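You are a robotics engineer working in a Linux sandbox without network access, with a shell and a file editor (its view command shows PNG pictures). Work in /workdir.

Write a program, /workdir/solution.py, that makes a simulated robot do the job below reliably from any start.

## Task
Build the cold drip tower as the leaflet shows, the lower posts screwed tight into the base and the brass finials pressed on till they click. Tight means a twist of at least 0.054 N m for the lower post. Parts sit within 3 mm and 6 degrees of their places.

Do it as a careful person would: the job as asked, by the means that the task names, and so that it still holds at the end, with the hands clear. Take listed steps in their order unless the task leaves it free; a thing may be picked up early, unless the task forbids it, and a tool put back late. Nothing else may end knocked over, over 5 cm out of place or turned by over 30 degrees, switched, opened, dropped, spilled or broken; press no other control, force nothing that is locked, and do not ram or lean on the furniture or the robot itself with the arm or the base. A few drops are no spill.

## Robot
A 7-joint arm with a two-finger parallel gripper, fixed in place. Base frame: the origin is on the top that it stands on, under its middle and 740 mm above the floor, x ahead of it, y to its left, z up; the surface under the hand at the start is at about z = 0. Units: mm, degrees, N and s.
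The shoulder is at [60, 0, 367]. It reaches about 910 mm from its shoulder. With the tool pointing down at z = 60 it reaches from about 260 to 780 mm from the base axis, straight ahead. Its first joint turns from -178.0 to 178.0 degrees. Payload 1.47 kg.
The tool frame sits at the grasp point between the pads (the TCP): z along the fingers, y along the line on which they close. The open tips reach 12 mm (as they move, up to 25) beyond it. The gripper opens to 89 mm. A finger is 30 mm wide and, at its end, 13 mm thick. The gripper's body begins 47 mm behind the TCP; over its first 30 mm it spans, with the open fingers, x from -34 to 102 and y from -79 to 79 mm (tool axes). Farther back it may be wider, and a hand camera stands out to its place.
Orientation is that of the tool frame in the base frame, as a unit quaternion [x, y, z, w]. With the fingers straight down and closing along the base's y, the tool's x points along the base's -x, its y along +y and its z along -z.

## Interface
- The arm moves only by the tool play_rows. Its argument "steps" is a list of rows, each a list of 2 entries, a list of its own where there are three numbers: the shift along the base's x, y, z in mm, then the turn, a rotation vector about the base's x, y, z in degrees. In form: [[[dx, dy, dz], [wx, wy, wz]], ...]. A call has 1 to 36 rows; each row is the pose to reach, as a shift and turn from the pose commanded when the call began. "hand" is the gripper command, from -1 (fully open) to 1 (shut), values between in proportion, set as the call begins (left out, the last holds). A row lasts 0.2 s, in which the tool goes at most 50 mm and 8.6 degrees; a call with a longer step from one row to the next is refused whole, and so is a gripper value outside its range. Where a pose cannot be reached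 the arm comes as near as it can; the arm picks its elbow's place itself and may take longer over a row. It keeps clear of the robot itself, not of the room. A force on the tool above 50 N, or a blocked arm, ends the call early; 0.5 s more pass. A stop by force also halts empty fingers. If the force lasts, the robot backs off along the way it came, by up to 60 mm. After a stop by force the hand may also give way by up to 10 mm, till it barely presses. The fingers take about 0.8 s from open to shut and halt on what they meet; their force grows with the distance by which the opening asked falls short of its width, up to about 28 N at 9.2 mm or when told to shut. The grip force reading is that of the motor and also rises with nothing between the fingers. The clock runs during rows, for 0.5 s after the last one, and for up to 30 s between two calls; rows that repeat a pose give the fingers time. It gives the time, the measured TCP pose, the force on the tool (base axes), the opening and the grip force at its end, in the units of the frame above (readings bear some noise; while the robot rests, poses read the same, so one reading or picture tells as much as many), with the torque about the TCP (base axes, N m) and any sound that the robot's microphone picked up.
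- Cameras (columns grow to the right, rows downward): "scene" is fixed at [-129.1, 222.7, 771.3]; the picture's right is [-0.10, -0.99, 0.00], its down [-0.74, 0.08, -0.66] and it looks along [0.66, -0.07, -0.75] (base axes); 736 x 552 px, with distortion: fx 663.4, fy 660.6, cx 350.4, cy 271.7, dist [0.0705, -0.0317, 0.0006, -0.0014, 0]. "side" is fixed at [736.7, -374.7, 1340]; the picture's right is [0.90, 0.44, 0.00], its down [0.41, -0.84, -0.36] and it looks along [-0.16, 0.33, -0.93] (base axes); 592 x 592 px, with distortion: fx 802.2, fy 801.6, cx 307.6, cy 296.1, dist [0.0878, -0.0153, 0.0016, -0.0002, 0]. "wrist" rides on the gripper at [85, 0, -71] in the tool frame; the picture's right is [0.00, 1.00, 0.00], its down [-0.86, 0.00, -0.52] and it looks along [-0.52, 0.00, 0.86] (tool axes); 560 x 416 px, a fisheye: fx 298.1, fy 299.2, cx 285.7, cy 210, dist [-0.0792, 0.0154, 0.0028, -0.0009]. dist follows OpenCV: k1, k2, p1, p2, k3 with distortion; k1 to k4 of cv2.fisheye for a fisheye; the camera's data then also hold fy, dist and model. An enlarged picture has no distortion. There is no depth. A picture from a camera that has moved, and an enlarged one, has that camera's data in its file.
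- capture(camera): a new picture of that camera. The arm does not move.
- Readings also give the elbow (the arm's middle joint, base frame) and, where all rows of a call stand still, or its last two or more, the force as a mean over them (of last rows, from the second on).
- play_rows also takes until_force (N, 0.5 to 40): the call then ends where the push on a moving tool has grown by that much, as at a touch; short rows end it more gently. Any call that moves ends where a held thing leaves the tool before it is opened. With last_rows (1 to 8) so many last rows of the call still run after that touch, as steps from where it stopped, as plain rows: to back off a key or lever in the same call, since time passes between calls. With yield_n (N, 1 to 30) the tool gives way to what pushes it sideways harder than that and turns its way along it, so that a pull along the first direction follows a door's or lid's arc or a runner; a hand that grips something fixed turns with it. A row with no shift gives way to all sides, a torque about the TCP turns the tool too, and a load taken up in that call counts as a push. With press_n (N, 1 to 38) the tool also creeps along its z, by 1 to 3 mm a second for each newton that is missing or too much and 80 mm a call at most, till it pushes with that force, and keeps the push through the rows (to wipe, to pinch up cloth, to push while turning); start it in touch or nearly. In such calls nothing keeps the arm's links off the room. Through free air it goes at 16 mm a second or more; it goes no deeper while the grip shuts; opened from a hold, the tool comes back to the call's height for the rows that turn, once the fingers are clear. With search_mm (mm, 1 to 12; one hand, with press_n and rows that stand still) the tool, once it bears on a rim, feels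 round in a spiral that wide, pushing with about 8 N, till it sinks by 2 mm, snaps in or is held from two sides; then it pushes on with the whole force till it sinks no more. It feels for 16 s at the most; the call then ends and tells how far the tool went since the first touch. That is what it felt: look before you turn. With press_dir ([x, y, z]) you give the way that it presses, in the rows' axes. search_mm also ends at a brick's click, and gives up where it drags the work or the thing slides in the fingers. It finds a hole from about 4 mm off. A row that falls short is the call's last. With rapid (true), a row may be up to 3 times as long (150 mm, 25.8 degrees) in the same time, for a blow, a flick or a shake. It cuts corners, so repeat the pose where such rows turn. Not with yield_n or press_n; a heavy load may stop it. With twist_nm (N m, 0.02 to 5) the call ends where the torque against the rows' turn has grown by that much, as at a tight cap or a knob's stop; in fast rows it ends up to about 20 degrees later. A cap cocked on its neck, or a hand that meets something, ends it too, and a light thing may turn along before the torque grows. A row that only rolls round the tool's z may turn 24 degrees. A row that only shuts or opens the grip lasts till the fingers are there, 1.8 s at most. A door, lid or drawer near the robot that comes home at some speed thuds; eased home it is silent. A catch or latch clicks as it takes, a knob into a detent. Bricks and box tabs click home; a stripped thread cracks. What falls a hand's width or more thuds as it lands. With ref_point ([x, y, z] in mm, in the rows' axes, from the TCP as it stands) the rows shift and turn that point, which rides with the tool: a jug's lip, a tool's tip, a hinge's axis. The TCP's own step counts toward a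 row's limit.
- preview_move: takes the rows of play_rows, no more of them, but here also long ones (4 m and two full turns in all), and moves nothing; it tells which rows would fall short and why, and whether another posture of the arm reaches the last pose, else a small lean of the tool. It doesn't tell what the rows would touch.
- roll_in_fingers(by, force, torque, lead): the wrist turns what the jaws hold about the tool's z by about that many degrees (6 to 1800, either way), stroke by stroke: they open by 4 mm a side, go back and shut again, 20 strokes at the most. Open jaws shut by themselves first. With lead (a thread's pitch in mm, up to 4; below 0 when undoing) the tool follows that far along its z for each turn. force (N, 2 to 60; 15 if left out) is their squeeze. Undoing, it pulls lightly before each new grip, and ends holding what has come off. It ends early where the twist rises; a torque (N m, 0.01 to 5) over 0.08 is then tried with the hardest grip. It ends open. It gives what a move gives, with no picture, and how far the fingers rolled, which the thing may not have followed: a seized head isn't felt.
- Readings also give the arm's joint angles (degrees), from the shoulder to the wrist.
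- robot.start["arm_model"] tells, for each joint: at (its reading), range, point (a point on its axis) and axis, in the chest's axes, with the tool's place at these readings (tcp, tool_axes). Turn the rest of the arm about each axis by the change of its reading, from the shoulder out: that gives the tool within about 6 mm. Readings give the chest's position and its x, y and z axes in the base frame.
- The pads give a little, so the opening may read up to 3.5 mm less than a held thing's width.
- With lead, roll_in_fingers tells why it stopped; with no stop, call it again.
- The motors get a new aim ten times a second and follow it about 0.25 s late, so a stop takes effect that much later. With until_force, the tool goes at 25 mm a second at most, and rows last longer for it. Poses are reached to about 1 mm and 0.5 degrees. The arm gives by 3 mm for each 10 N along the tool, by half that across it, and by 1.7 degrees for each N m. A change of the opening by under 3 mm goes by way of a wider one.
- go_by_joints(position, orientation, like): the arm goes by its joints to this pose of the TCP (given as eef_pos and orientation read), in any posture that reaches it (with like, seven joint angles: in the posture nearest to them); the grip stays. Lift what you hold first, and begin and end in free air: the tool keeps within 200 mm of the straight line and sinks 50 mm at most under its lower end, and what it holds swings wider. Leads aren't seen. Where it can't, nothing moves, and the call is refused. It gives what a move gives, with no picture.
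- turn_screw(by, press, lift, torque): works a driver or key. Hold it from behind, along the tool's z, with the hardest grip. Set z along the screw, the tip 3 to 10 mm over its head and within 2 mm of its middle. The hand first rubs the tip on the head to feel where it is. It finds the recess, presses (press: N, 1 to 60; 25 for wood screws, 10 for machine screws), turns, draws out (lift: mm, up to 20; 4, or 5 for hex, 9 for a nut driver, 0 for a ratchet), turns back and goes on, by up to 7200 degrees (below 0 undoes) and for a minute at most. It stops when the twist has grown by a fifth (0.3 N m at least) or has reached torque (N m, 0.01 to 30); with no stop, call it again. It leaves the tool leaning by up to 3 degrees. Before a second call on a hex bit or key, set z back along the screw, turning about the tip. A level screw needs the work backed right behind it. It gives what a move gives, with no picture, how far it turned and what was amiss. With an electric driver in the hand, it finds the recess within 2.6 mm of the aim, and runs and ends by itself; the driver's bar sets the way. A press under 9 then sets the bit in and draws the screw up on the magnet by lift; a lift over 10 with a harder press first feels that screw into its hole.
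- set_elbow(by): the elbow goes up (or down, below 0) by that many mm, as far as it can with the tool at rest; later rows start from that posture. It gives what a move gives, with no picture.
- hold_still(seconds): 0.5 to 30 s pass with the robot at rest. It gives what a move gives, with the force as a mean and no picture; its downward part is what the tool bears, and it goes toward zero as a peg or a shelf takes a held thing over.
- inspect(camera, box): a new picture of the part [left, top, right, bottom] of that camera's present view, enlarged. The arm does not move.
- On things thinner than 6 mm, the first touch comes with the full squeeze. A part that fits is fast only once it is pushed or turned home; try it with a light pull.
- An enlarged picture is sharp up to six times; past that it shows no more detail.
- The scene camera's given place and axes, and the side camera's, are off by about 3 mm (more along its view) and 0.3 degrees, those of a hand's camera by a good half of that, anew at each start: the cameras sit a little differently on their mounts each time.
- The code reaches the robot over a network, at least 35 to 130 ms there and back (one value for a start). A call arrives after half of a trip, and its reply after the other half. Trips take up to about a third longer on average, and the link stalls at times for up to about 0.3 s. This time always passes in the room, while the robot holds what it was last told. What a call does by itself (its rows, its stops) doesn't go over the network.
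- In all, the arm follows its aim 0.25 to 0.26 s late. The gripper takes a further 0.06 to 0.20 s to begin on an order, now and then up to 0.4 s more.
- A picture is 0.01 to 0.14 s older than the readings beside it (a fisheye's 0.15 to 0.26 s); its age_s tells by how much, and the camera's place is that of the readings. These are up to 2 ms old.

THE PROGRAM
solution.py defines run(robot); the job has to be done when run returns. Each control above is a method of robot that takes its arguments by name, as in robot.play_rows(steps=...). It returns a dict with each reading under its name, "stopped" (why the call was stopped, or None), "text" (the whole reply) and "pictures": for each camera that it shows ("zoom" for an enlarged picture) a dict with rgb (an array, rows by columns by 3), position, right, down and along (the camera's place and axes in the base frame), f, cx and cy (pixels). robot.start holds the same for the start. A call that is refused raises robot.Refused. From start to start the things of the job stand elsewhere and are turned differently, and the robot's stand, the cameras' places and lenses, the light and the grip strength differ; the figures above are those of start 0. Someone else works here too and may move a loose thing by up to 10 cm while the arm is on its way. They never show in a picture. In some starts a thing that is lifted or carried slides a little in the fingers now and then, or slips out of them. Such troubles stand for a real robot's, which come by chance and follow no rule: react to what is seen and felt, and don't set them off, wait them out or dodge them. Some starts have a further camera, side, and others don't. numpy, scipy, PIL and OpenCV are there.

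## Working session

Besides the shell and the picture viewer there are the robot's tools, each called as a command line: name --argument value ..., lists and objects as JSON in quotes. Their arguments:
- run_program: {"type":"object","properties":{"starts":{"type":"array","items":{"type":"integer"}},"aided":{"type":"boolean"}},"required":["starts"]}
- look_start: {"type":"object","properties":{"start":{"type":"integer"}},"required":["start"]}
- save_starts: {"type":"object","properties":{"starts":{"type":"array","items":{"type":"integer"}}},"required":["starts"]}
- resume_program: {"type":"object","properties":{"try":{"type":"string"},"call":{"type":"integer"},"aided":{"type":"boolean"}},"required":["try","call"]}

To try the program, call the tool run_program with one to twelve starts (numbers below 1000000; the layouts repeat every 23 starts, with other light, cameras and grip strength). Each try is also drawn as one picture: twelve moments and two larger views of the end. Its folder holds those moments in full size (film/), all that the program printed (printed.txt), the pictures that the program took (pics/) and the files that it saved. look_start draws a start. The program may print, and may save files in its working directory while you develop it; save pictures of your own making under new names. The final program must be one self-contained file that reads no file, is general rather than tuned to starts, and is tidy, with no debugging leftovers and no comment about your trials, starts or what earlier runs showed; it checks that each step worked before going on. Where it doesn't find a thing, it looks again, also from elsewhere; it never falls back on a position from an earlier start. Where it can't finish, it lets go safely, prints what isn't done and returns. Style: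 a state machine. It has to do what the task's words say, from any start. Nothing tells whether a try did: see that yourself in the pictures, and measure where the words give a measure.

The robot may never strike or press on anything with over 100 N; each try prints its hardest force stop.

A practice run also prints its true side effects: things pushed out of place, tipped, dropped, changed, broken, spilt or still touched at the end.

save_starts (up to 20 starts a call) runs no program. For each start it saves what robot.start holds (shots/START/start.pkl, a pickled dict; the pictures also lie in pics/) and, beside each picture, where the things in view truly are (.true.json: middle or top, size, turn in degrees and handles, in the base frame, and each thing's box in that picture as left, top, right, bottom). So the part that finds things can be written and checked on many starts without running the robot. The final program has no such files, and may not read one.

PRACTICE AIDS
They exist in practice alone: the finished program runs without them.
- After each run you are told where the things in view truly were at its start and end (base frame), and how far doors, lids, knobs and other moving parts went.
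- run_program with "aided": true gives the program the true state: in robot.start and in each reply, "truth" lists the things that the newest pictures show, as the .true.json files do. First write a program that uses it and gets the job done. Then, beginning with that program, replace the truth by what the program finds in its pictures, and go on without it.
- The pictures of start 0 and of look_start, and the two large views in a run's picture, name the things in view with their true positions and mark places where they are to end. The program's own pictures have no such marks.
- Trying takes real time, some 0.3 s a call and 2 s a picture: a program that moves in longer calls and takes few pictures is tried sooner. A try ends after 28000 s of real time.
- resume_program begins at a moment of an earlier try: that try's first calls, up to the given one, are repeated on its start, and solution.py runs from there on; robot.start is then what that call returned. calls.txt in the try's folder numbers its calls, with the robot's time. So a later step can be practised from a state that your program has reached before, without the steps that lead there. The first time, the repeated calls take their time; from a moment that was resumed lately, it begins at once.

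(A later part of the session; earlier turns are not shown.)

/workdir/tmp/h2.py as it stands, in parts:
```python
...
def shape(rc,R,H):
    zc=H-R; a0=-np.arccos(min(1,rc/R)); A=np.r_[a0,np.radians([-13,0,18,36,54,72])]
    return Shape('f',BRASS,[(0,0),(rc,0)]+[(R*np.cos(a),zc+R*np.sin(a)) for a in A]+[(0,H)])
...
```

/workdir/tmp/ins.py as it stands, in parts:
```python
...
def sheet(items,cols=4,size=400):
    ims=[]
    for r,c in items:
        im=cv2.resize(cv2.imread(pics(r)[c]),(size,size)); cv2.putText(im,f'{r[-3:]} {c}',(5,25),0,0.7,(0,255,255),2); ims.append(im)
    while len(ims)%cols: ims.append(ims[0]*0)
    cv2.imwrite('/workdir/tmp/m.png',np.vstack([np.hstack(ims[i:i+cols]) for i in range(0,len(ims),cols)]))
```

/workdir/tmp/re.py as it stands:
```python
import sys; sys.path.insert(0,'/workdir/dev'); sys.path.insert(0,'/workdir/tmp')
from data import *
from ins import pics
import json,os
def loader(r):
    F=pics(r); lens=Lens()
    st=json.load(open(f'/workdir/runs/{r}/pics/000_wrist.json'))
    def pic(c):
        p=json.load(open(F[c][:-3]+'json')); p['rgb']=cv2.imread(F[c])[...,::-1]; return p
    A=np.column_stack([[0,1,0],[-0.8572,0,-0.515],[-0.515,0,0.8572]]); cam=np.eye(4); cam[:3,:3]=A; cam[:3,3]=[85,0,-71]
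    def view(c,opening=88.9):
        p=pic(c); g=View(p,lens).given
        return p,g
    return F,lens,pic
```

run_program --starts '[146,147,148,149,150,151,152,153,154,155,156,157]' --aided false

```text
start 146: the program ran to its end; ended at 1348 s after 558 calls; force stops 0; side effects: none; picture: runs/046_start146/film.png
truly, at the start (base frame, mm): upper post middle [543.0, -270.0, 62.0], turned -45.0 degrees; upper post middle [578.0, -305.0, 62.0], turned -45.0 degrees; upper post middle [614.0, -341.0, 62.0], turned -45.0 degrees; wide holed shelf middle [185.0, -169.0, 30.0], turned -45.0 degrees; narrow holed shelf middle [595.0, -579.0, 30.0], turned -45.0 degrees; small glass carafe middle [297.0, -245.0, 46.0], turned -74.0 degrees; grounds glass middle [362.0, 48.0, 27.0], turned 76.0 degrees; ceramic filter middle [392.0, -61.0, 34.0], turned -68.0 degrees; drip spreader middle [257.0, -23.0, 23.0], turned 160.0 degrees; brass drip valve middle [639.0, -467.0, 35.0], turned 25.0 degrees; water glass middle [513.0, -426.0, 55.0], turned 53.0 degrees; walnut tower lid middle [706.0, -385.0, 27.0], turned -64.0 degrees; lower post middle [423.0, -150.0, 76.0], turned -45.0 degrees; brass finial middle [574.0, -235.0, 24.0], turned -58.0 degrees; lower post middle [458.0, -185.0, 76.0], turned -45.0 degrees; brass finial middle [501.0, -624.0, 12.0], turned 59.0 degrees
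truly, at the end (base frame, mm): upper post middle [437.0, -326.0, 178.0], turned -45.0 degrees; upper post middle [341.0, -351.0, 178.0], turned -60.0 degrees; upper post middle [412.0, -422.0, 178.0], turned -90.0 degrees; wide holed shelf middle [397.0, -366.0, 124.0], turned -45.0 degrees; narrow holed shelf middle [396.0, -367.0, 212.0], turned 75.0 degrees; small glass carafe middle [397.0, -367.0, 57.0], turned -58.0 degrees; grounds glass middle [397.0, -366.0, 130.0], turned -157.0 degrees; ceramic filter middle [397.0, -366.0, 130.0], turned -84.0 degrees; drip spreader middle [396.0, -366.0, 166.0], turned 131.0 degrees; brass drip valve middle [396.0, -367.0, 209.0], turned -5.0 degrees; water glass middle [396.0, -367.0, 261.0], turned 38.0 degrees; walnut tower lid middle [397.0, -367.0, 312.0], turned -79.0 degrees; lower post middle [411.0, -423.0, 83.0], turned -41.0 degrees; brass finial middle [437.0, -326.0, 229.0], turned -88.0 degrees; lower post middle [341.0, -352.0, 83.0], turned -28.0 degrees; brass finial middle [412.0, -422.0, 229.0], turned 104.0 degrees
Setback in approach: the carafe is not where it was seen
The tower is built.

start 147: the program ran to its end; ended at 1255 s after 490 calls; force stops 0; side effects: none; picture: runs/046_start147/film.png
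truly, at the start (base frame, mm): upper post middle [543.0, -270.0, 62.0], turned -45.0 degrees; upper post middle [578.0, -305.0, 62.0], turned -45.0 degrees; upper post middle [614.0, -341.0, 62.0], turned -45.0 degrees; wide holed shelf middle [185.0, -169.0, 30.0], turned -45.0 degrees; narrow holed shelf middle [595.0, -579.0, 30.0], turned -45.0 degrees; small glass carafe middle [231.0, -303.0, 46.0], turned 172.0 degrees; grounds glass middle [342.0, -149.0, 44.0], turned 121.0 degrees; ceramic filter middle [446.0, -77.0, 28.0], turned -180.0 degrees; drip spreader middle [277.0, -8.0, 23.0], turned -157.0 degrees; brass drip valve middle [483.0, -534.0, 35.0], turned 15.0 degrees; water glass middle [646.0, -262.0, 43.0], turned -143.0 degrees; walnut tower lid middle [731.0, -473.0, 27.0], turned 175.0 degrees; lower post middle [423.0, -150.0, 76.0], turned -45.0 degrees; brass finial middle [516.0, -339.0, 24.0], turned -114.0 degrees; lower post middle [458.0, -185.0, 76.0], turned -45.0 degrees; brass finial middle [656.0, -410.0, 24.0], turned 101.0 degrees
truly, at the end (base frame, mm): upper post middle [437.0, -326.0, 178.0], turned -50.0 degrees; upper post middle [340.0, -352.0, 178.0], turned -45.0 degrees; upper post middle [411.0, -423.0, 178.0], turned -30.0 degrees; wide holed shelf middle [396.0, -367.0, 124.0], turned -45.0 degrees; narrow holed shelf middle [396.0, -367.0, 212.0], turned 76.0 degrees; small glass carafe middle [396.0, -367.0, 57.0], turned 172.0 degrees; grounds glass middle [396.0, -367.0, 130.0], turned 59.0 degrees; ceramic filter middle [397.0, -368.0, 130.0], turned 96.0 degrees; drip spreader middle [397.0, -367.0, 166.0], turned 172.0 degrees; brass drip valve middle [396.0, -367.0, 209.0], turned 15.0 degrees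; water glass middle [397.0, -367.0, 261.0], turned -157.0 degrees; walnut tower lid middle [396.0, -367.0, 312.0], turned 160.0 degrees; lower post middle [340.0, -352.0, 83.0], turned -37.0 degrees; brass finial middle [437.0, -326.0, 229.0], turned -99.0 degrees; lower post middle [411.0, -423.0, 83.0], turned -44.0 degrees; brass finial middle [411.0, -423.0, 229.0], turned 101.0 degrees
Setback in approach: the lower post is not where it was seen
Setback in approach: the spreader is not where it was seen
The tower is built.

start 148: the program ran to its end; ended at 1256 s after 509 calls; force stops 0; side effects: none; picture: runs/046_start148/film.png
truly, at the start (base frame, mm): upper post middle [575.0, 193.0, 62.0], turned 0.0 degrees; upper post middle [625.0, 193.0, 62.0], turned 0.0 degrees; upper post middle [675.0, 193.0, 62.0], turned 0.0 degrees; wide holed shelf middle [250.0, 11.0, 30.0], turned 0.0 degrees; narrow holed shelf middle [830.0, 11.0, 30.0], turned 0.0 degrees; small glass carafe middle [413.0, -48.0, 46.0], turned -179.0 degrees; grounds glass middle [273.0, 134.0, 44.0], turned 68.0 degrees; ceramic filter middle [315.0, 224.0, 34.0], turned -53.0 degrees; drip spreader middle [195.0, 241.0, 23.0], turned 100.0 degrees; brass drip valve middle [525.0, 267.0, 14.0], turned -7.0 degrees; water glass middle [828.0, 202.0, 55.0], turned 170.0 degrees; walnut tower lid middle [630.0, 263.0, 21.0], turned -164.0 degrees; lower post middle [405.0, 193.0, 76.0], turned 0.0 degrees; brass finial middle [655.0, -101.0, 12.0], turned 8.0 degrees; lower post middle [455.0, 193.0, 76.0], turned 0.0 degrees; brass finial middle [832.0, 134.0, 24.0], turned -58.0 degrees
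truly, at the end (base frame, mm): upper post middle [540.0, 79.0, 178.0], turned 0.0 degrees; upper post middle [489.0, -8.0, 178.0], turned -15.0 degrees; upper post middle [591.0, -9.0, 178.0], turned -47.0 degrees; wide holed shelf middle [540.0, 21.0, 124.0], turned 0.0 degrees; narrow holed shelf middle [540.0, 20.0, 212.0], turned 120.0 degrees; small glass carafe middle [540.0, 21.0, 57.0], turned -180.0 degrees; grounds glass middle [539.0, 21.0, 130.0], turned 68.0 degrees; ceramic filter middle [540.0, 21.0, 130.0], turned -71.0 degrees; drip spreader middle [539.0, 20.0, 166.0], turned 55.0 degrees; brass drip valve middle [540.0, 21.0, 209.0], turned 8.0 degrees; water glass middle [540.0, 21.0, 261.0], turned 157.0 degrees; walnut tower lid middle [541.0, 21.0, 312.0], turned 148.0 degrees; lower post middle [590.0, -9.0, 83.0], turned 2.0 degrees; brass finial middle [489.0, -8.0, 229.0], turned -50.0 degrees; lower post middle [490.0, -8.0, 83.0], turned 11.0 degrees; brass finial middle [591.0, -9.0, 229.0], turned -57.0 degrees
The tower is built.

start 149: the program ran to its end; ended at 1160 s after 473 calls; force stops 0; side effects: none; picture: runs/046_start149/film.png
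truly, at the start (base frame, mm): upper post middle [543.0, -270.0, 62.0], turned -45.0 degrees; upper post middle [578.0, -305.0, 62.0], turned -45.0 degrees; upper post middle [614.0, -341.0, 62.0], turned -45.0 degrees; wide holed shelf middle [185.0, -169.0, 30.0], turned -45.0 degrees; narrow holed shelf middle [595.0, -579.0, 30.0], turned -45.0 degrees; small glass carafe middle [221.0, -312.0, 46.0], turned -175.0 degrees; grounds glass middle [322.0, -264.0, 44.0], turned 33.0 degrees; ceramic filter middle [595.0, -227.0, 28.0], turned 109.0 degrees; drip spreader middle [285.0, 21.0, 23.0], turned 74.0 degrees; brass drip valve middle [418.0, -548.0, 23.0], turned -144.0 degrees; water glass middle [593.0, -413.0, 55.0], turned -128.0 degrees; walnut tower lid middle [750.0, -476.0, 27.0], turned -20.0 degrees; lower post middle [423.0, -150.0, 76.0], turned -45.0 degrees; brass finial middle [472.0, -448.0, 24.0], turned -41.0 degrees; lower post middle [458.0, -185.0, 76.0], turned -45.0 degrees; brass finial middle [438.0, -115.0, 24.0], turned -94.0 degrees
truly, at the end (base frame, mm): upper post middle [438.0, -326.0, 178.0], turned -45.0 degrees; upper post middle [340.0, -352.0, 178.0], turned -60.0 degrees; upper post middle [412.0, -424.0, 178.0], turned -30.0 degrees; wide holed shelf middle [398.0, -367.0, 124.0], turned -45.0 degrees; narrow holed shelf middle [397.0, -367.0, 212.0], turned -45.0 degrees; small glass carafe middle [397.0, -368.0, 57.0], turned -144.0 degrees; grounds glass middle [398.0, -367.0, 130.0], turned 48.0 degrees; ceramic filter middle [398.0, -367.0, 130.0], turned 49.0 degrees; drip spreader middle [398.0, -367.0, 166.0], turned -1.0 degrees; brass drip valve middle [397.0, -368.0, 209.0], turned -129.0 degrees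; water glass middle [397.0, -368.0, 261.0], turned -112.0 degrees; walnut tower lid middle [397.0, -368.0, 312.0], turned -35.0 degrees; lower post middle [341.0, -352.0, 83.0], turned -43.0 degrees; brass finial middle [340.0, -352.0, 229.0], turned -41.0 degrees; lower post middle [412.0, -423.0, 83.0], turned -42.0 degrees; brass finial middle [438.0, -326.0, 229.0], turned -93.0 degrees
The tower is built.

start 150: the program ran to its end; ended at 1236 s after 477 calls; force stops 0; side effects: none; picture: runs/046_start150/film.png
truly, at the start (base frame, mm): upper post middle [575.0, 193.0, 62.0], turned 0.0 degrees; upper post middle [625.0, 193.0, 62.0], turned 0.0 degrees; upper post middle [675.0, 193.0, 62.0], turned 0.0 degrees; wide holed shelf middle [250.0, 11.0, 30.0], turned 0.0 degrees; narrow holed shelf middle [830.0, 11.0, 30.0], turned 0.0 degrees; small glass carafe middle [418.0, -21.0, 46.0], turned -94.0 degrees; grounds glass middle [614.0, 302.0, 27.0], turned 9.0 degrees; ceramic filter middle [200.0, 142.0, 34.0], turned -97.0 degrees; drip spreader middle [289.0, 242.0, 23.0], turned -5.0 degrees; brass drip valve middle [698.0, -93.0, 23.0], turned -83.0 degrees; water glass middle [666.0, 138.0, 55.0], turned -167.0 degrees; walnut tower lid middle [774.0, 141.0, 27.0], turned -106.0 degrees; lower post middle [405.0, 193.0, 76.0], turned 0.0 degrees; brass finial middle [346.0, 129.0, 24.0], turned -142.0 degrees; lower post middle [455.0, 193.0, 76.0], turned 0.0 degrees; brass finial middle [409.0, 48.0, 24.0], turned 43.0 degrees
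truly, at the end (base frame, mm): upper post middle [540.0, 79.0, 178.0], turned 0.0 degrees; upper post middle [490.0, -8.0, 178.0], turned 1.0 degrees; upper post middle [590.0, -8.0, 178.0], turned -30.0 degrees; wide holed shelf middle [541.0, 20.0, 124.0], turned 0.0 degrees; narrow holed shelf middle [540.0, 21.0, 212.0], turned 120.0 degrees; small glass carafe middle [540.0, 20.0, 57.0], turned -124.0 degrees; grounds glass middle [541.0, 20.0, 130.0], turned 37.0 degrees; ceramic filter middle [541.0, 21.0, 130.0], turned -94.0 degrees; drip spreader middle [541.0, 21.0, 166.0], turned -35.0 degrees; brass drip valve middle [540.0, 21.0, 209.0], turned -113.0 degrees; water glass middle [540.0, 20.0, 261.0], turned -167.0 degrees; walnut tower lid middle [539.0, 20.0, 312.0], turned -91.0 degrees; lower post middle [590.0, -8.0, 83.0], turned 3.0 degrees; brass finial middle [540.0, 79.0, 229.0], turned -142.0 degrees; lower post middle [490.0, -8.0, 83.0], turned 18.0 degrees; brass finial middle [590.0, -8.0, 229.0], turned -2.0 degrees
The tower is built.

start 151: the program ran to its end; ended at 1250 s after 476 calls; force stops 0; side effects: none; picture: runs/046_start151/film.png
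truly, at the start (base frame, mm): upper post middle [543.0, -270.0, 62.0], turned -45.0 degrees; upper post middle [578.0, -305.0, 62.0], turned -45.0 degrees; upper post middle [614.0, -341.0, 62.0], turned -45.0 degrees; wide holed shelf middle [185.0, -169.0, 30.0], turned -45.0 degrees; narrow holed shelf middle [595.0, -579.0, 30.0], turned -45.0 degrees; small glass carafe middle [267.0, -284.0, 46.0], turned -45.0 degrees; grounds glass middle [303.0, -115.0, 44.0], turned -24.0 degrees; ceramic filter middle [366.0, -159.0, 34.0], turned -132.0 degrees; drip spreader middle [261.0, -22.0, 23.0], turned 139.0 degrees; brass drip valve middle [784.0, -444.0, 35.0], turned -68.0 degrees; water glass middle [419.0, -522.0, 55.0], turned -34.0 degrees; walnut tower lid middle [641.0, -448.0, 27.0], turned 46.0 degrees; lower post middle [423.0, -150.0, 76.0], turned -45.0 degrees; brass finial middle [231.0, 25.0, 12.0], turned 168.0 degrees; lower post middle [458.0, -185.0, 76.0], turned -45.0 degrees; brass finial middle [388.0, -20.0, 12.0], turned -66.0 degrees
truly, at the end (base frame, mm): upper post middle [438.0, -325.0, 178.0], turned -46.0 degrees; upper post middle [340.0, -352.0, 178.0], turned -60.0 degrees; upper post middle [411.0, -423.0, 178.0], turned -89.0 degrees; wide holed shelf middle [397.0, -368.0, 124.0], turned -45.0 degrees; narrow holed shelf middle [396.0, -367.0, 212.0], turned 75.0 degrees; small glass carafe middle [396.0, -367.0, 57.0], turned -44.0 degrees; grounds glass middle [396.0, -368.0, 130.0], turned -42.0 degrees; ceramic filter middle [396.0, -368.0, 130.0], turned 166.0 degrees; drip spreader middle [397.0, -368.0, 166.0], turned 109.0 degrees; brass drip valve middle [396.0, -367.0, 209.0], turned 173.0 degrees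; water glass middle [395.0, -366.0, 261.0], turned -49.0 degrees; walnut tower lid middle [395.0, -366.0, 312.0], turned 32.0 degrees; lower post middle [340.0, -352.0, 83.0], turned -43.0 degrees; brass finial middle [340.0, -352.0, 229.0], turned 123.0 degrees; lower post middle [412.0, -423.0, 83.0], turned -41.0 degrees; brass finial middle [438.0, -325.0, 229.0], turned -35.0 degrees
The tower is built.

start 152: the program ran to its end; ended at 1252 s after 473 calls; force stops 0; side effects: none; picture: runs/046_start152/film.png
truly, at the start (base frame, mm): upper post middle [543.0, -270.0, 62.0], turned -45.0 degrees; upper post middle [578.0, -305.0, 62.0], turned -45.0 degrees; upper post middle [614.0, -341.0, 62.0], turned -45.0 degrees; wide holed shelf middle [185.0, -169.0, 30.0], turned -45.0 degrees; narrow holed shelf middle [595.0, -579.0, 30.0], turned -45.0 degrees; small glass carafe middle [223.0, -306.0, 46.0], turned -94.0 degrees; grounds glass middle [270.0, -45.0, 44.0], turned -48.0 degrees; ceramic filter middle [501.0, -130.0, 28.0], turned -115.0 degrees; drip spreader middle [330.0, -102.0, 23.0], turned -146.0 degrees; brass drip valve middle [688.0, -387.0, 35.0], turned -175.0 degrees; water glass middle [519.0, -476.0, 55.0], turned 75.0 degrees; walnut tower lid middle [760.0, -433.0, 27.0], turned -42.0 degrees; lower post middle [423.0, -150.0, 76.0], turned -45.0 degrees; brass finial middle [425.0, -206.0, 24.0], turned -77.0 degrees; lower post middle [458.0, -185.0, 76.0], turned -45.0 degrees; brass finial middle [345.0, 11.0, 12.0], turned -158.0 degrees
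truly, at the end (base frame, mm): upper post middle [438.0, -325.0, 178.0], turned -49.0 degrees; upper post middle [340.0, -352.0, 178.0], turned -60.0 degrees; upper post middle [411.0, -423.0, 178.0], turned -30.0 degrees; wide holed shelf middle [397.0, -367.0, 124.0], turned -45.0 degrees; narrow holed shelf middle [397.0, -367.0, 212.0], turned 75.0 degrees; small glass carafe middle [397.0, -366.0, 57.0], turned -64.0 degrees; grounds glass middle [397.0, -368.0, 130.0], turned -63.0 degrees; ceramic filter middle [397.0, -367.0, 130.0], turned -106.0 degrees; drip spreader middle [397.0, -368.0, 166.0], turned 168.0 degrees; brass drip valve middle [396.0, -367.0, 209.0], turned 170.0 degrees; water glass middle [397.0, -367.0, 261.0], turned 60.0 degrees; walnut tower lid middle [397.0, -367.0, 312.0], turned -12.0 degrees; lower post middle [438.0, -326.0, 83.0], turned -35.0 degrees; brass finial middle [438.0, -325.0, 229.0], turned -107.0 degrees; lower post middle [341.0, -352.0, 83.0], turned -27.0 degrees; brass finial middle [411.0, -423.0, 229.0], turned -128.0 degrees
Setback in approach: the lower post is not where it was seen
The tower is built.

start 153: the program ran to its end; ended at 1168 s after 456 calls; force stops 0; side effects: none; picture: runs/046_start153/film.png
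truly, at the start (base frame, mm): upper post middle [575.0, 193.0, 62.0], turned 0.0 degrees; upper post middle [625.0, 193.0, 62.0], turned 0.0 degrees; upper post middle [675.0, 193.0, 62.0], turned 0.0 degrees; wide holed shelf middle [250.0, 11.0, 30.0], turned 0.0 degrees; narrow holed shelf middle [830.0, 11.0, 30.0], turned 0.0 degrees; small glass carafe middle [413.0, -63.0, 46.0], turned 170.0 degrees; grounds glass middle [515.0, 300.0, 27.0], turned -4.0 degrees; ceramic filter middle [162.0, 172.0, 34.0], turned 80.0 degrees; drip spreader middle [307.0, 230.0, 23.0], turned 157.0 degrees; brass drip valve middle [657.0, 286.0, 23.0], turned 134.0 degrees; water glass middle [690.0, 83.0, 55.0], turned 0.0 degrees; walnut tower lid middle [836.0, 162.0, 27.0], turned -14.0 degrees; lower post middle [405.0, 193.0, 76.0], turned 0.0 degrees; brass finial middle [666.0, -72.0, 24.0], turned 128.0 degrees; lower post middle [455.0, 193.0, 76.0], turned 0.0 degrees; brass finial middle [260.0, 120.0, 24.0], turned -117.0 degrees
truly, at the end (base frame, mm): upper post middle [540.0, 78.0, 178.0], turned -1.0 degrees; upper post middle [489.0, -8.0, 178.0], turned -15.0 degrees; upper post middle [590.0, -9.0, 178.0], turned -15.0 degrees; wide holed shelf middle [540.0, 20.0, 124.0], turned 0.0 degrees; narrow holed shelf middle [539.0, 20.0, 212.0], turned 0.0 degrees; small glass carafe middle [540.0, 21.0, 57.0], turned 171.0 degrees; grounds glass middle [540.0, 20.0, 130.0], turned 22.0 degrees; ceramic filter middle [540.0, 20.0, 130.0], turned 19.0 degrees; drip spreader middle [540.0, 20.0, 166.0], turned 142.0 degrees; brass drip valve middle [539.0, 20.0, 209.0], turned 104.0 degrees; water glass middle [539.0, 21.0, 261.0], turned 0.0 degrees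; walnut tower lid middle [540.0, 21.0, 312.0], turned 1.0 degrees; lower post middle [590.0, -8.0, 83.0], turned 2.0 degrees; brass finial middle [590.0, -9.0, 229.0], turned 98.0 degrees; lower post middle [490.0, -8.0, 83.0], turned 18.0 degrees; brass finial middle [489.0, -8.0, 229.0], turned -131.0 degrees
The tower is built.

start 154: the program ran to its end; ended at 1309 s after 526 calls; force stops 0; side effects: none; picture: runs/046_start154/film.png
truly, at the start (base frame, mm): upper post middle [575.0, 193.0, 62.0], turned 0.0 degrees; upper post middle [625.0, 193.0, 62.0], turned 0.0 degrees; upper post middle [675.0, 193.0, 62.0], turned 0.0 degrees; wide holed shelf middle [250.0, 11.0, 30.0], turned 0.0 degrees; narrow holed shelf middle [830.0, 11.0, 30.0], turned 0.0 degrees; small glass carafe middle [390.0, -12.0, 46.0], turned 0.0 degrees; grounds glass middle [365.0, 61.0, 43.0], turned -122.0 degrees; ceramic filter middle [355.0, 186.0, 34.0], turned -101.0 degrees; drip spreader middle [201.0, 219.0, 23.0], turned 151.0 degrees; brass drip valve middle [748.0, 150.0, 35.0], turned -167.0 degrees; water glass middle [681.0, 58.0, 55.0], turned 97.0 degrees; walnut tower lid middle [843.0, 220.0, 27.0], turned -89.0 degrees; lower post middle [405.0, 193.0, 76.0], turned 0.0 degrees; brass finial middle [262.0, 166.0, 24.0], turned -5.0 degrees; lower post middle [455.0, 193.0, 76.0], turned 0.0 degrees; brass finial middle [632.0, -87.0, 12.0], turned 40.0 degrees
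truly, at the end (base frame, mm): upper post middle [540.0, 79.0, 178.0], turned 1.0 degrees; upper post middle [590.0, -8.0, 178.0], turned 7.0 degrees; upper post middle [489.0, -8.0, 178.0], turned 0.0 degrees; wide holed shelf middle [540.0, 20.0, 124.0], turned 0.0 degrees; narrow holed shelf middle [539.0, 20.0, 212.0], turned 0.0 degrees; small glass carafe middle [540.0, 20.0, 57.0], turned 1.0 degrees; grounds glass middle [540.0, 21.0, 130.0], turned -121.0 degrees; ceramic filter middle [540.0, 22.0, 130.0], turned -105.0 degrees; drip spreader middle [540.0, 21.0, 166.0], turned 106.0 degrees; brass drip valve middle [540.0, 21.0, 209.0], turned 163.0 degrees; water glass middle [540.0, 20.0, 261.0], turned 75.0 degrees; walnut tower lid middle [540.0, 20.0, 312.0], turned -83.0 degrees; lower post middle [590.0, -8.0, 83.0], turned -42.0 degrees; brass finial middle [540.0, 79.0, 229.0], turned -50.0 degrees; lower post middle [489.0, -8.0, 83.0], turned -83.0 degrees; brass finial middle [590.0, -8.0, 229.0], turned 68.0 degrees
Setback in approach: the carafe is not where it was seen
Setback in carry: the part left the fingers
The tower is built.

start 155: the program ran to its end; ended at 1258 s after 486 calls; force stops 0; side effects: none; picture: runs/046_start155/film.png
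truly, at the start (base frame, mm): upper post middle [543.0, -270.0, 62.0], turned -45.0 degrees; upper post middle [578.0, -305.0, 62.0], turned -45.0 degrees; upper post middle [614.0, -341.0, 62.0], turned -45.0 degrees; wide holed shelf middle [185.0, -169.0, 30.0], turned -45.0 degrees; narrow holed shelf middle [595.0, -579.0, 30.0], turned -45.0 degrees; small glass carafe middle [290.0, -274.0, 46.0], turned 43.0 degrees; grounds glass middle [509.0, -111.0, 28.0], turned 134.0 degrees; ceramic filter middle [433.0, -95.0, 34.0], turned 155.0 degrees; drip spreader middle [260.0, 30.0, 23.0], turned 151.0 degrees; brass drip valve middle [423.0, -486.0, 26.0], turned -89.0 degrees; water glass middle [740.0, -525.0, 55.0], turned 68.0 degrees; walnut tower lid middle [636.0, -245.0, 15.0], turned 147.0 degrees; lower post middle [423.0, -150.0, 76.0], turned -45.0 degrees; brass finial middle [567.0, -365.0, 24.0], turned -25.0 degrees; lower post middle [458.0, -185.0, 76.0], turned -45.0 degrees; brass finial middle [320.0, -153.0, 24.0], turned -21.0 degrees
truly, at the end (base frame, mm): upper post middle [438.0, -326.0, 178.0], turned -43.0 degrees; upper post middle [341.0, -352.0, 178.0], turned -61.0 degrees; upper post middle [412.0, -423.0, 178.0], turned -90.0 degrees; wide holed shelf middle [397.0, -368.0, 124.0], turned -45.0 degrees; narrow holed shelf middle [396.0, -366.0, 212.0], turned 75.0 degrees; small glass carafe middle [397.0, -368.0, 57.0], turned 73.0 degrees; grounds glass middle [397.0, -368.0, 130.0], turned 125.0 degrees; ceramic filter middle [397.0, -368.0, 130.0], turned 78.0 degrees; drip spreader middle [398.0, -368.0, 166.0], turned 106.0 degrees; brass drip valve middle [396.0, -367.0, 209.0], turned 39.0 degrees; water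 glass middle [396.0, -367.0, 261.0], turned -37.0 degrees; walnut tower lid middle [397.0, -367.0, 312.0], turned 102.0 degrees; lower post middle [412.0, -423.0, 83.0], turned -43.0 degrees; brass finial middle [341.0, -352.0, 229.0], turned -70.0 degrees; lower post middle [438.0, -326.0, 83.0], turned -42.0 degrees; brass finial middle [438.0, -326.0, 229.0], turned -51.0 degrees
The tower is built.

start 156: the program ran to its end; ended at 1161 s after 475 calls; force stops 0; side effects: none; picture: runs/046_start156/film.png
truly, at the start (base frame, mm): upper post middle [575.0, 193.0, 62.0], turned 0.0 degrees; upper post middle [625.0, 193.0, 62.0], turned 0.0 degrees; upper post middle [675.0, 193.0, 62.0], turned 0.0 degrees; wide holed shelf middle [250.0, 11.0, 30.0], turned 0.0 degrees; narrow holed shelf middle [830.0, 11.0, 30.0], turned 0.0 degrees; small glass carafe middle [374.0, -61.0, 46.0], turned -22.0 degrees; grounds glass middle [393.0, 44.0, 43.0], turned 108.0 degrees; ceramic filter middle [340.0, 202.0, 34.0], turned -164.0 degrees; drip spreader middle [246.0, 206.0, 23.0], turned 45.0 degrees; brass drip valve middle [569.0, 282.0, 14.0], turned -34.0 degrees; water glass middle [690.0, 34.0, 55.0], turned 122.0 degrees; walnut tower lid middle [775.0, 139.0, 27.0], turned 133.0 degrees; lower post middle [405.0, 193.0, 76.0], turned 0.0 degrees; brass finial middle [296.0, -88.0, 12.0], turned 127.0 degrees; lower post middle [455.0, 193.0, 76.0], turned 0.0 degrees; brass finial middle [710.0, -98.0, 12.0], turned 140.0 degrees
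truly, at the end (base frame, mm): upper post middle [540.0, 79.0, 178.0], turned 0.0 degrees; upper post middle [490.0, -9.0, 178.0], turned -15.0 degrees; upper post middle [590.0, -8.0, 178.0], turned 0.0 degrees; wide holed shelf middle [541.0, 21.0, 124.0], turned 0.0 degrees; narrow holed shelf middle [540.0, 21.0, 212.0], turned -120.0 degrees; small glass carafe middle [541.0, 21.0, 57.0], turned -22.0 degrees; grounds glass middle [541.0, 21.0, 130.0], turned 151.0 degrees; ceramic filter middle [541.0, 21.0, 130.0], turned -179.0 degrees; drip spreader middle [541.0, 21.0, 166.0], turned -15.0 degrees; brass drip valve middle [540.0, 21.0, 209.0], turned -38.0 degrees; water glass middle [540.0, 21.0, 261.0], turned 92.0 degrees; walnut tower lid middle [540.0, 21.0, 312.0], turned 148.0 degrees; lower post middle [590.0, -8.0, 83.0], turned 3.0 degrees; brass finial middle [490.0, -9.0, 229.0], turned -83.0 degrees; lower post middle [490.0, -8.0, 83.0], turned 16.0 degrees; brass finial middle [540.0, 79.0, 229.0], turned -159.0 degrees
The tower is built.

start 157: the program ran to its end; ended at 1151 s after 456 calls; force stops 0; side effects: none; picture: runs/046_start157/film.png
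truly, at the start (base frame, mm): upper post middle [543.0, -270.0, 62.0], turned -45.0 degrees; upper post middle [578.0, -305.0, 62.0], turned -45.0 degrees; upper post middle [614.0, -341.0, 62.0], turned -45.0 degrees; wide holed shelf middle [185.0, -169.0, 30.0], turned -45.0 degrees; narrow holed shelf middle [595.0, -579.0, 30.0], turned -45.0 degrees; small glass carafe middle [283.0, -288.0, 46.0], turned 163.0 degrees; grounds glass middle [335.0, -217.0, 46.0], turned -45.0 degrees; ceramic filter middle [332.0, -64.0, 34.0], turned -101.0 degrees; drip spreader middle [268.0, 13.0, 23.0], turned 105.0 degrees; brass drip valve middle [476.0, -493.0, 36.0], turned -45.0 degrees; water glass middle [586.0, -408.0, 55.0], turned 146.0 degrees; walnut tower lid middle [741.0, -423.0, 27.0], turned -140.0 degrees; lower post middle [423.0, -150.0, 76.0], turned -45.0 degrees; brass finial middle [599.0, -227.0, 12.0], turned -168.0 degrees; lower post middle [458.0, -185.0, 76.0], turned -45.0 degrees; brass finial middle [331.0, -151.0, 24.0], turned -130.0 degrees
truly, at the end (base frame, mm): upper post middle [437.0, -326.0, 178.0], turned -45.0 degrees; upper post middle [340.0, -352.0, 178.0], turned -60.0 degrees; upper post middle [411.0, -423.0, 178.0], turned -30.0 degrees; wide holed shelf middle [397.0, -367.0, 124.0], turned -45.0 degrees; narrow holed shelf middle [396.0, -367.0, 212.0], turned -45.0 degrees; small glass carafe middle [396.0, -367.0, 57.0], turned 148.0 degrees; grounds glass middle [397.0, -367.0, 130.0], turned -75.0 degrees; ceramic filter middle [396.0, -366.0, 130.0], turned -146.0 degrees; drip spreader middle [397.0, -367.0, 166.0], turned 45.0 degrees; brass drip valve middle [396.0, -367.0, 209.0], turned 0.0 degrees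; water glass middle [396.0, -367.0, 261.0], turned 146.0 degrees; walnut tower lid middle [396.0, -367.0, 312.0], turned -110.0 degrees; lower post middle [412.0, -423.0, 83.0], turned -44.0 degrees; brass finial middle [340.0, -352.0, 229.0], turned 132.0 degrees; lower post middle [340.0, -352.0, 83.0], turned -28.0 degrees; brass finial middle [437.0, -326.0, 229.0], turned -159.0 degrees
The tower is built.
```

```bash
cd /workdir && cmp solution.py runs/046_start157/solution.py && echo same && cat src/[1-4]_*.py | cmp - solution.py && head -30 solution.py && python - <<'E'
import cv2,glob,numpy as np
ims=[]
for s in range(146,158):
    f=sorted(glob.glob(f'runs/046_start{s}/pics/*_zoom.png'),key=lambda x:int(x.split('/')[-1].split('_')[0]))
    for k in (-1,-3):
        im=cv2.imread(f[k]); h=im.shape[0]; im=cv2.resize(im[h//6:h*5//6,h//6:h*5//6],(300,300)); cv2.putText(im,str(s),(5,22),0,0.7,(0,255,255),2); ims.append(im)
cv2.imwrite('tmp/m.png',np.vstack([np.hstack(ims[i:i+6]) for i in range(0,24,6)]))
E
```

```text
same
"""Builds the cold drip tower of the leaflet.

The file has four sections: geometry, vision, planning and the state machine that does the job.
Lengths are in mm and angles in degrees. A pose is a 4 x 4 matrix in the robot's base frame.
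"""
import heapq
import itertools
import re
from collections import Counter, namedtuple
from functools import cache, cached_property

import cv2
import numpy as np
from numpy.linalg import inv, norm
from scipy import fft, ndimage
from scipy.spatial.transform import Rotation

# ------------------------------------------------------------------------------------------------
# Geometry
# ------------------------------------------------------------------------------------------------

X, Y, Z = np.eye(3)


def unit(vectors):
    vectors = np.asarray(vectors, float)
    return vectors / (norm(vectors, axis=-1, keepdims=True) + 1e-12)


def shift(offset):
```

View /workdir/tmp/m.png

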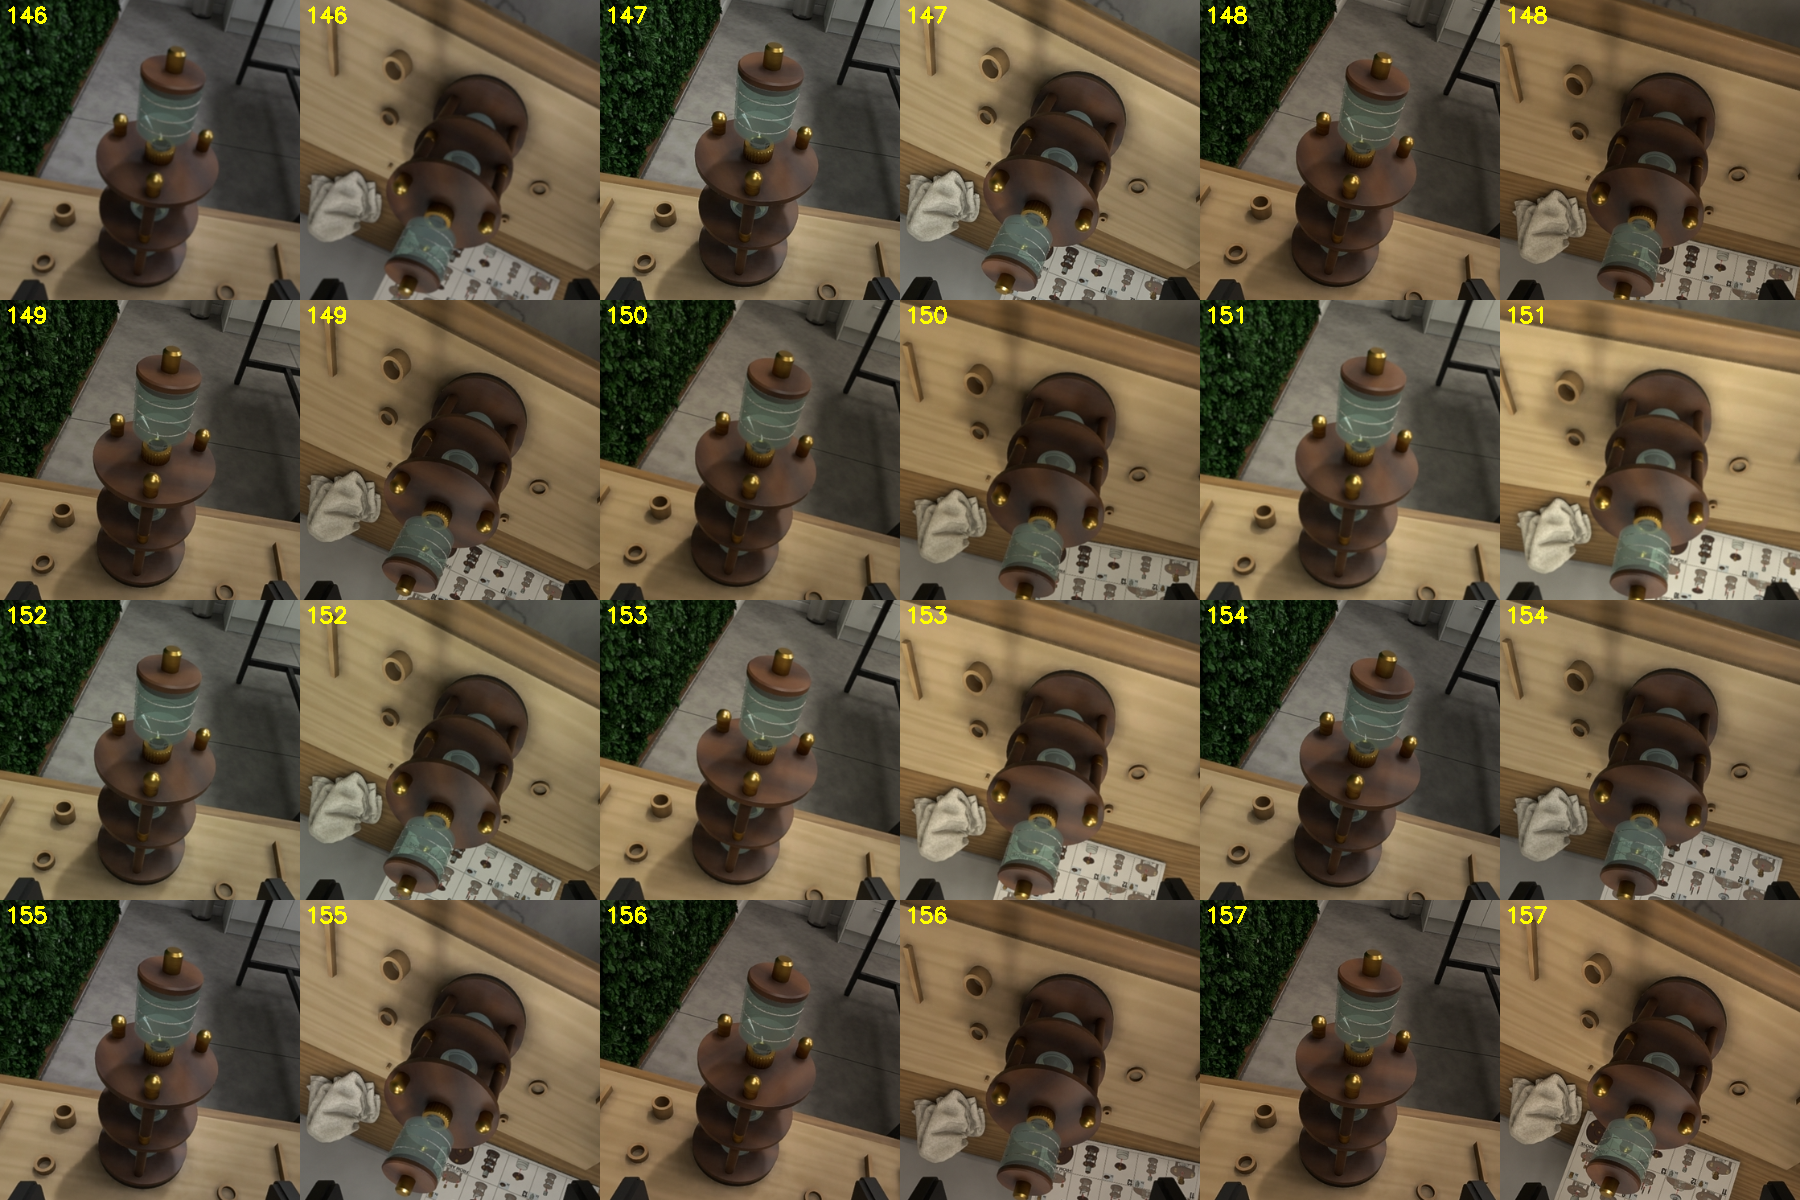

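View /workdir/runs/046_start154/film.png

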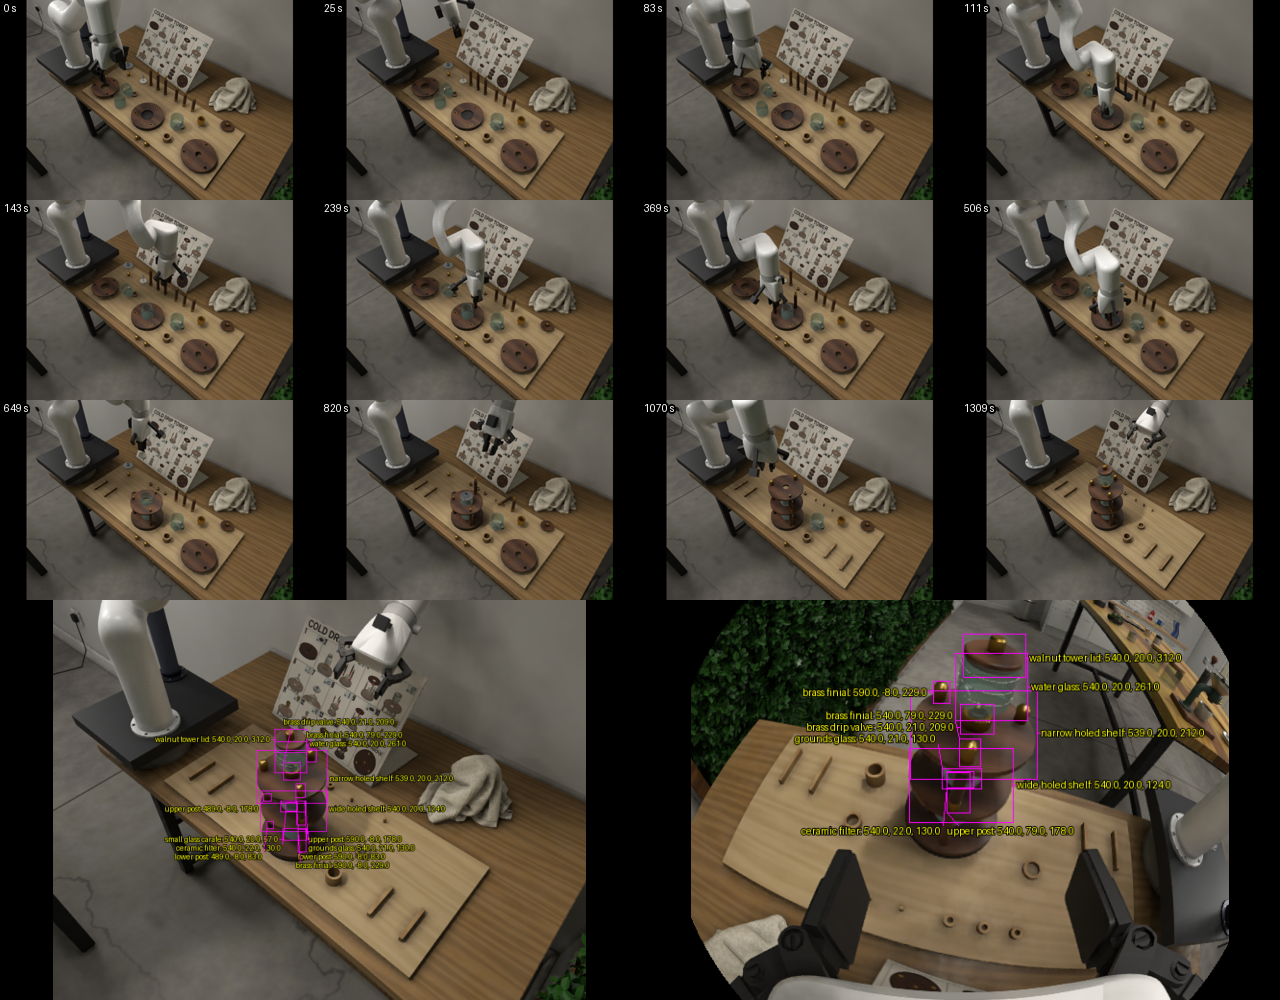

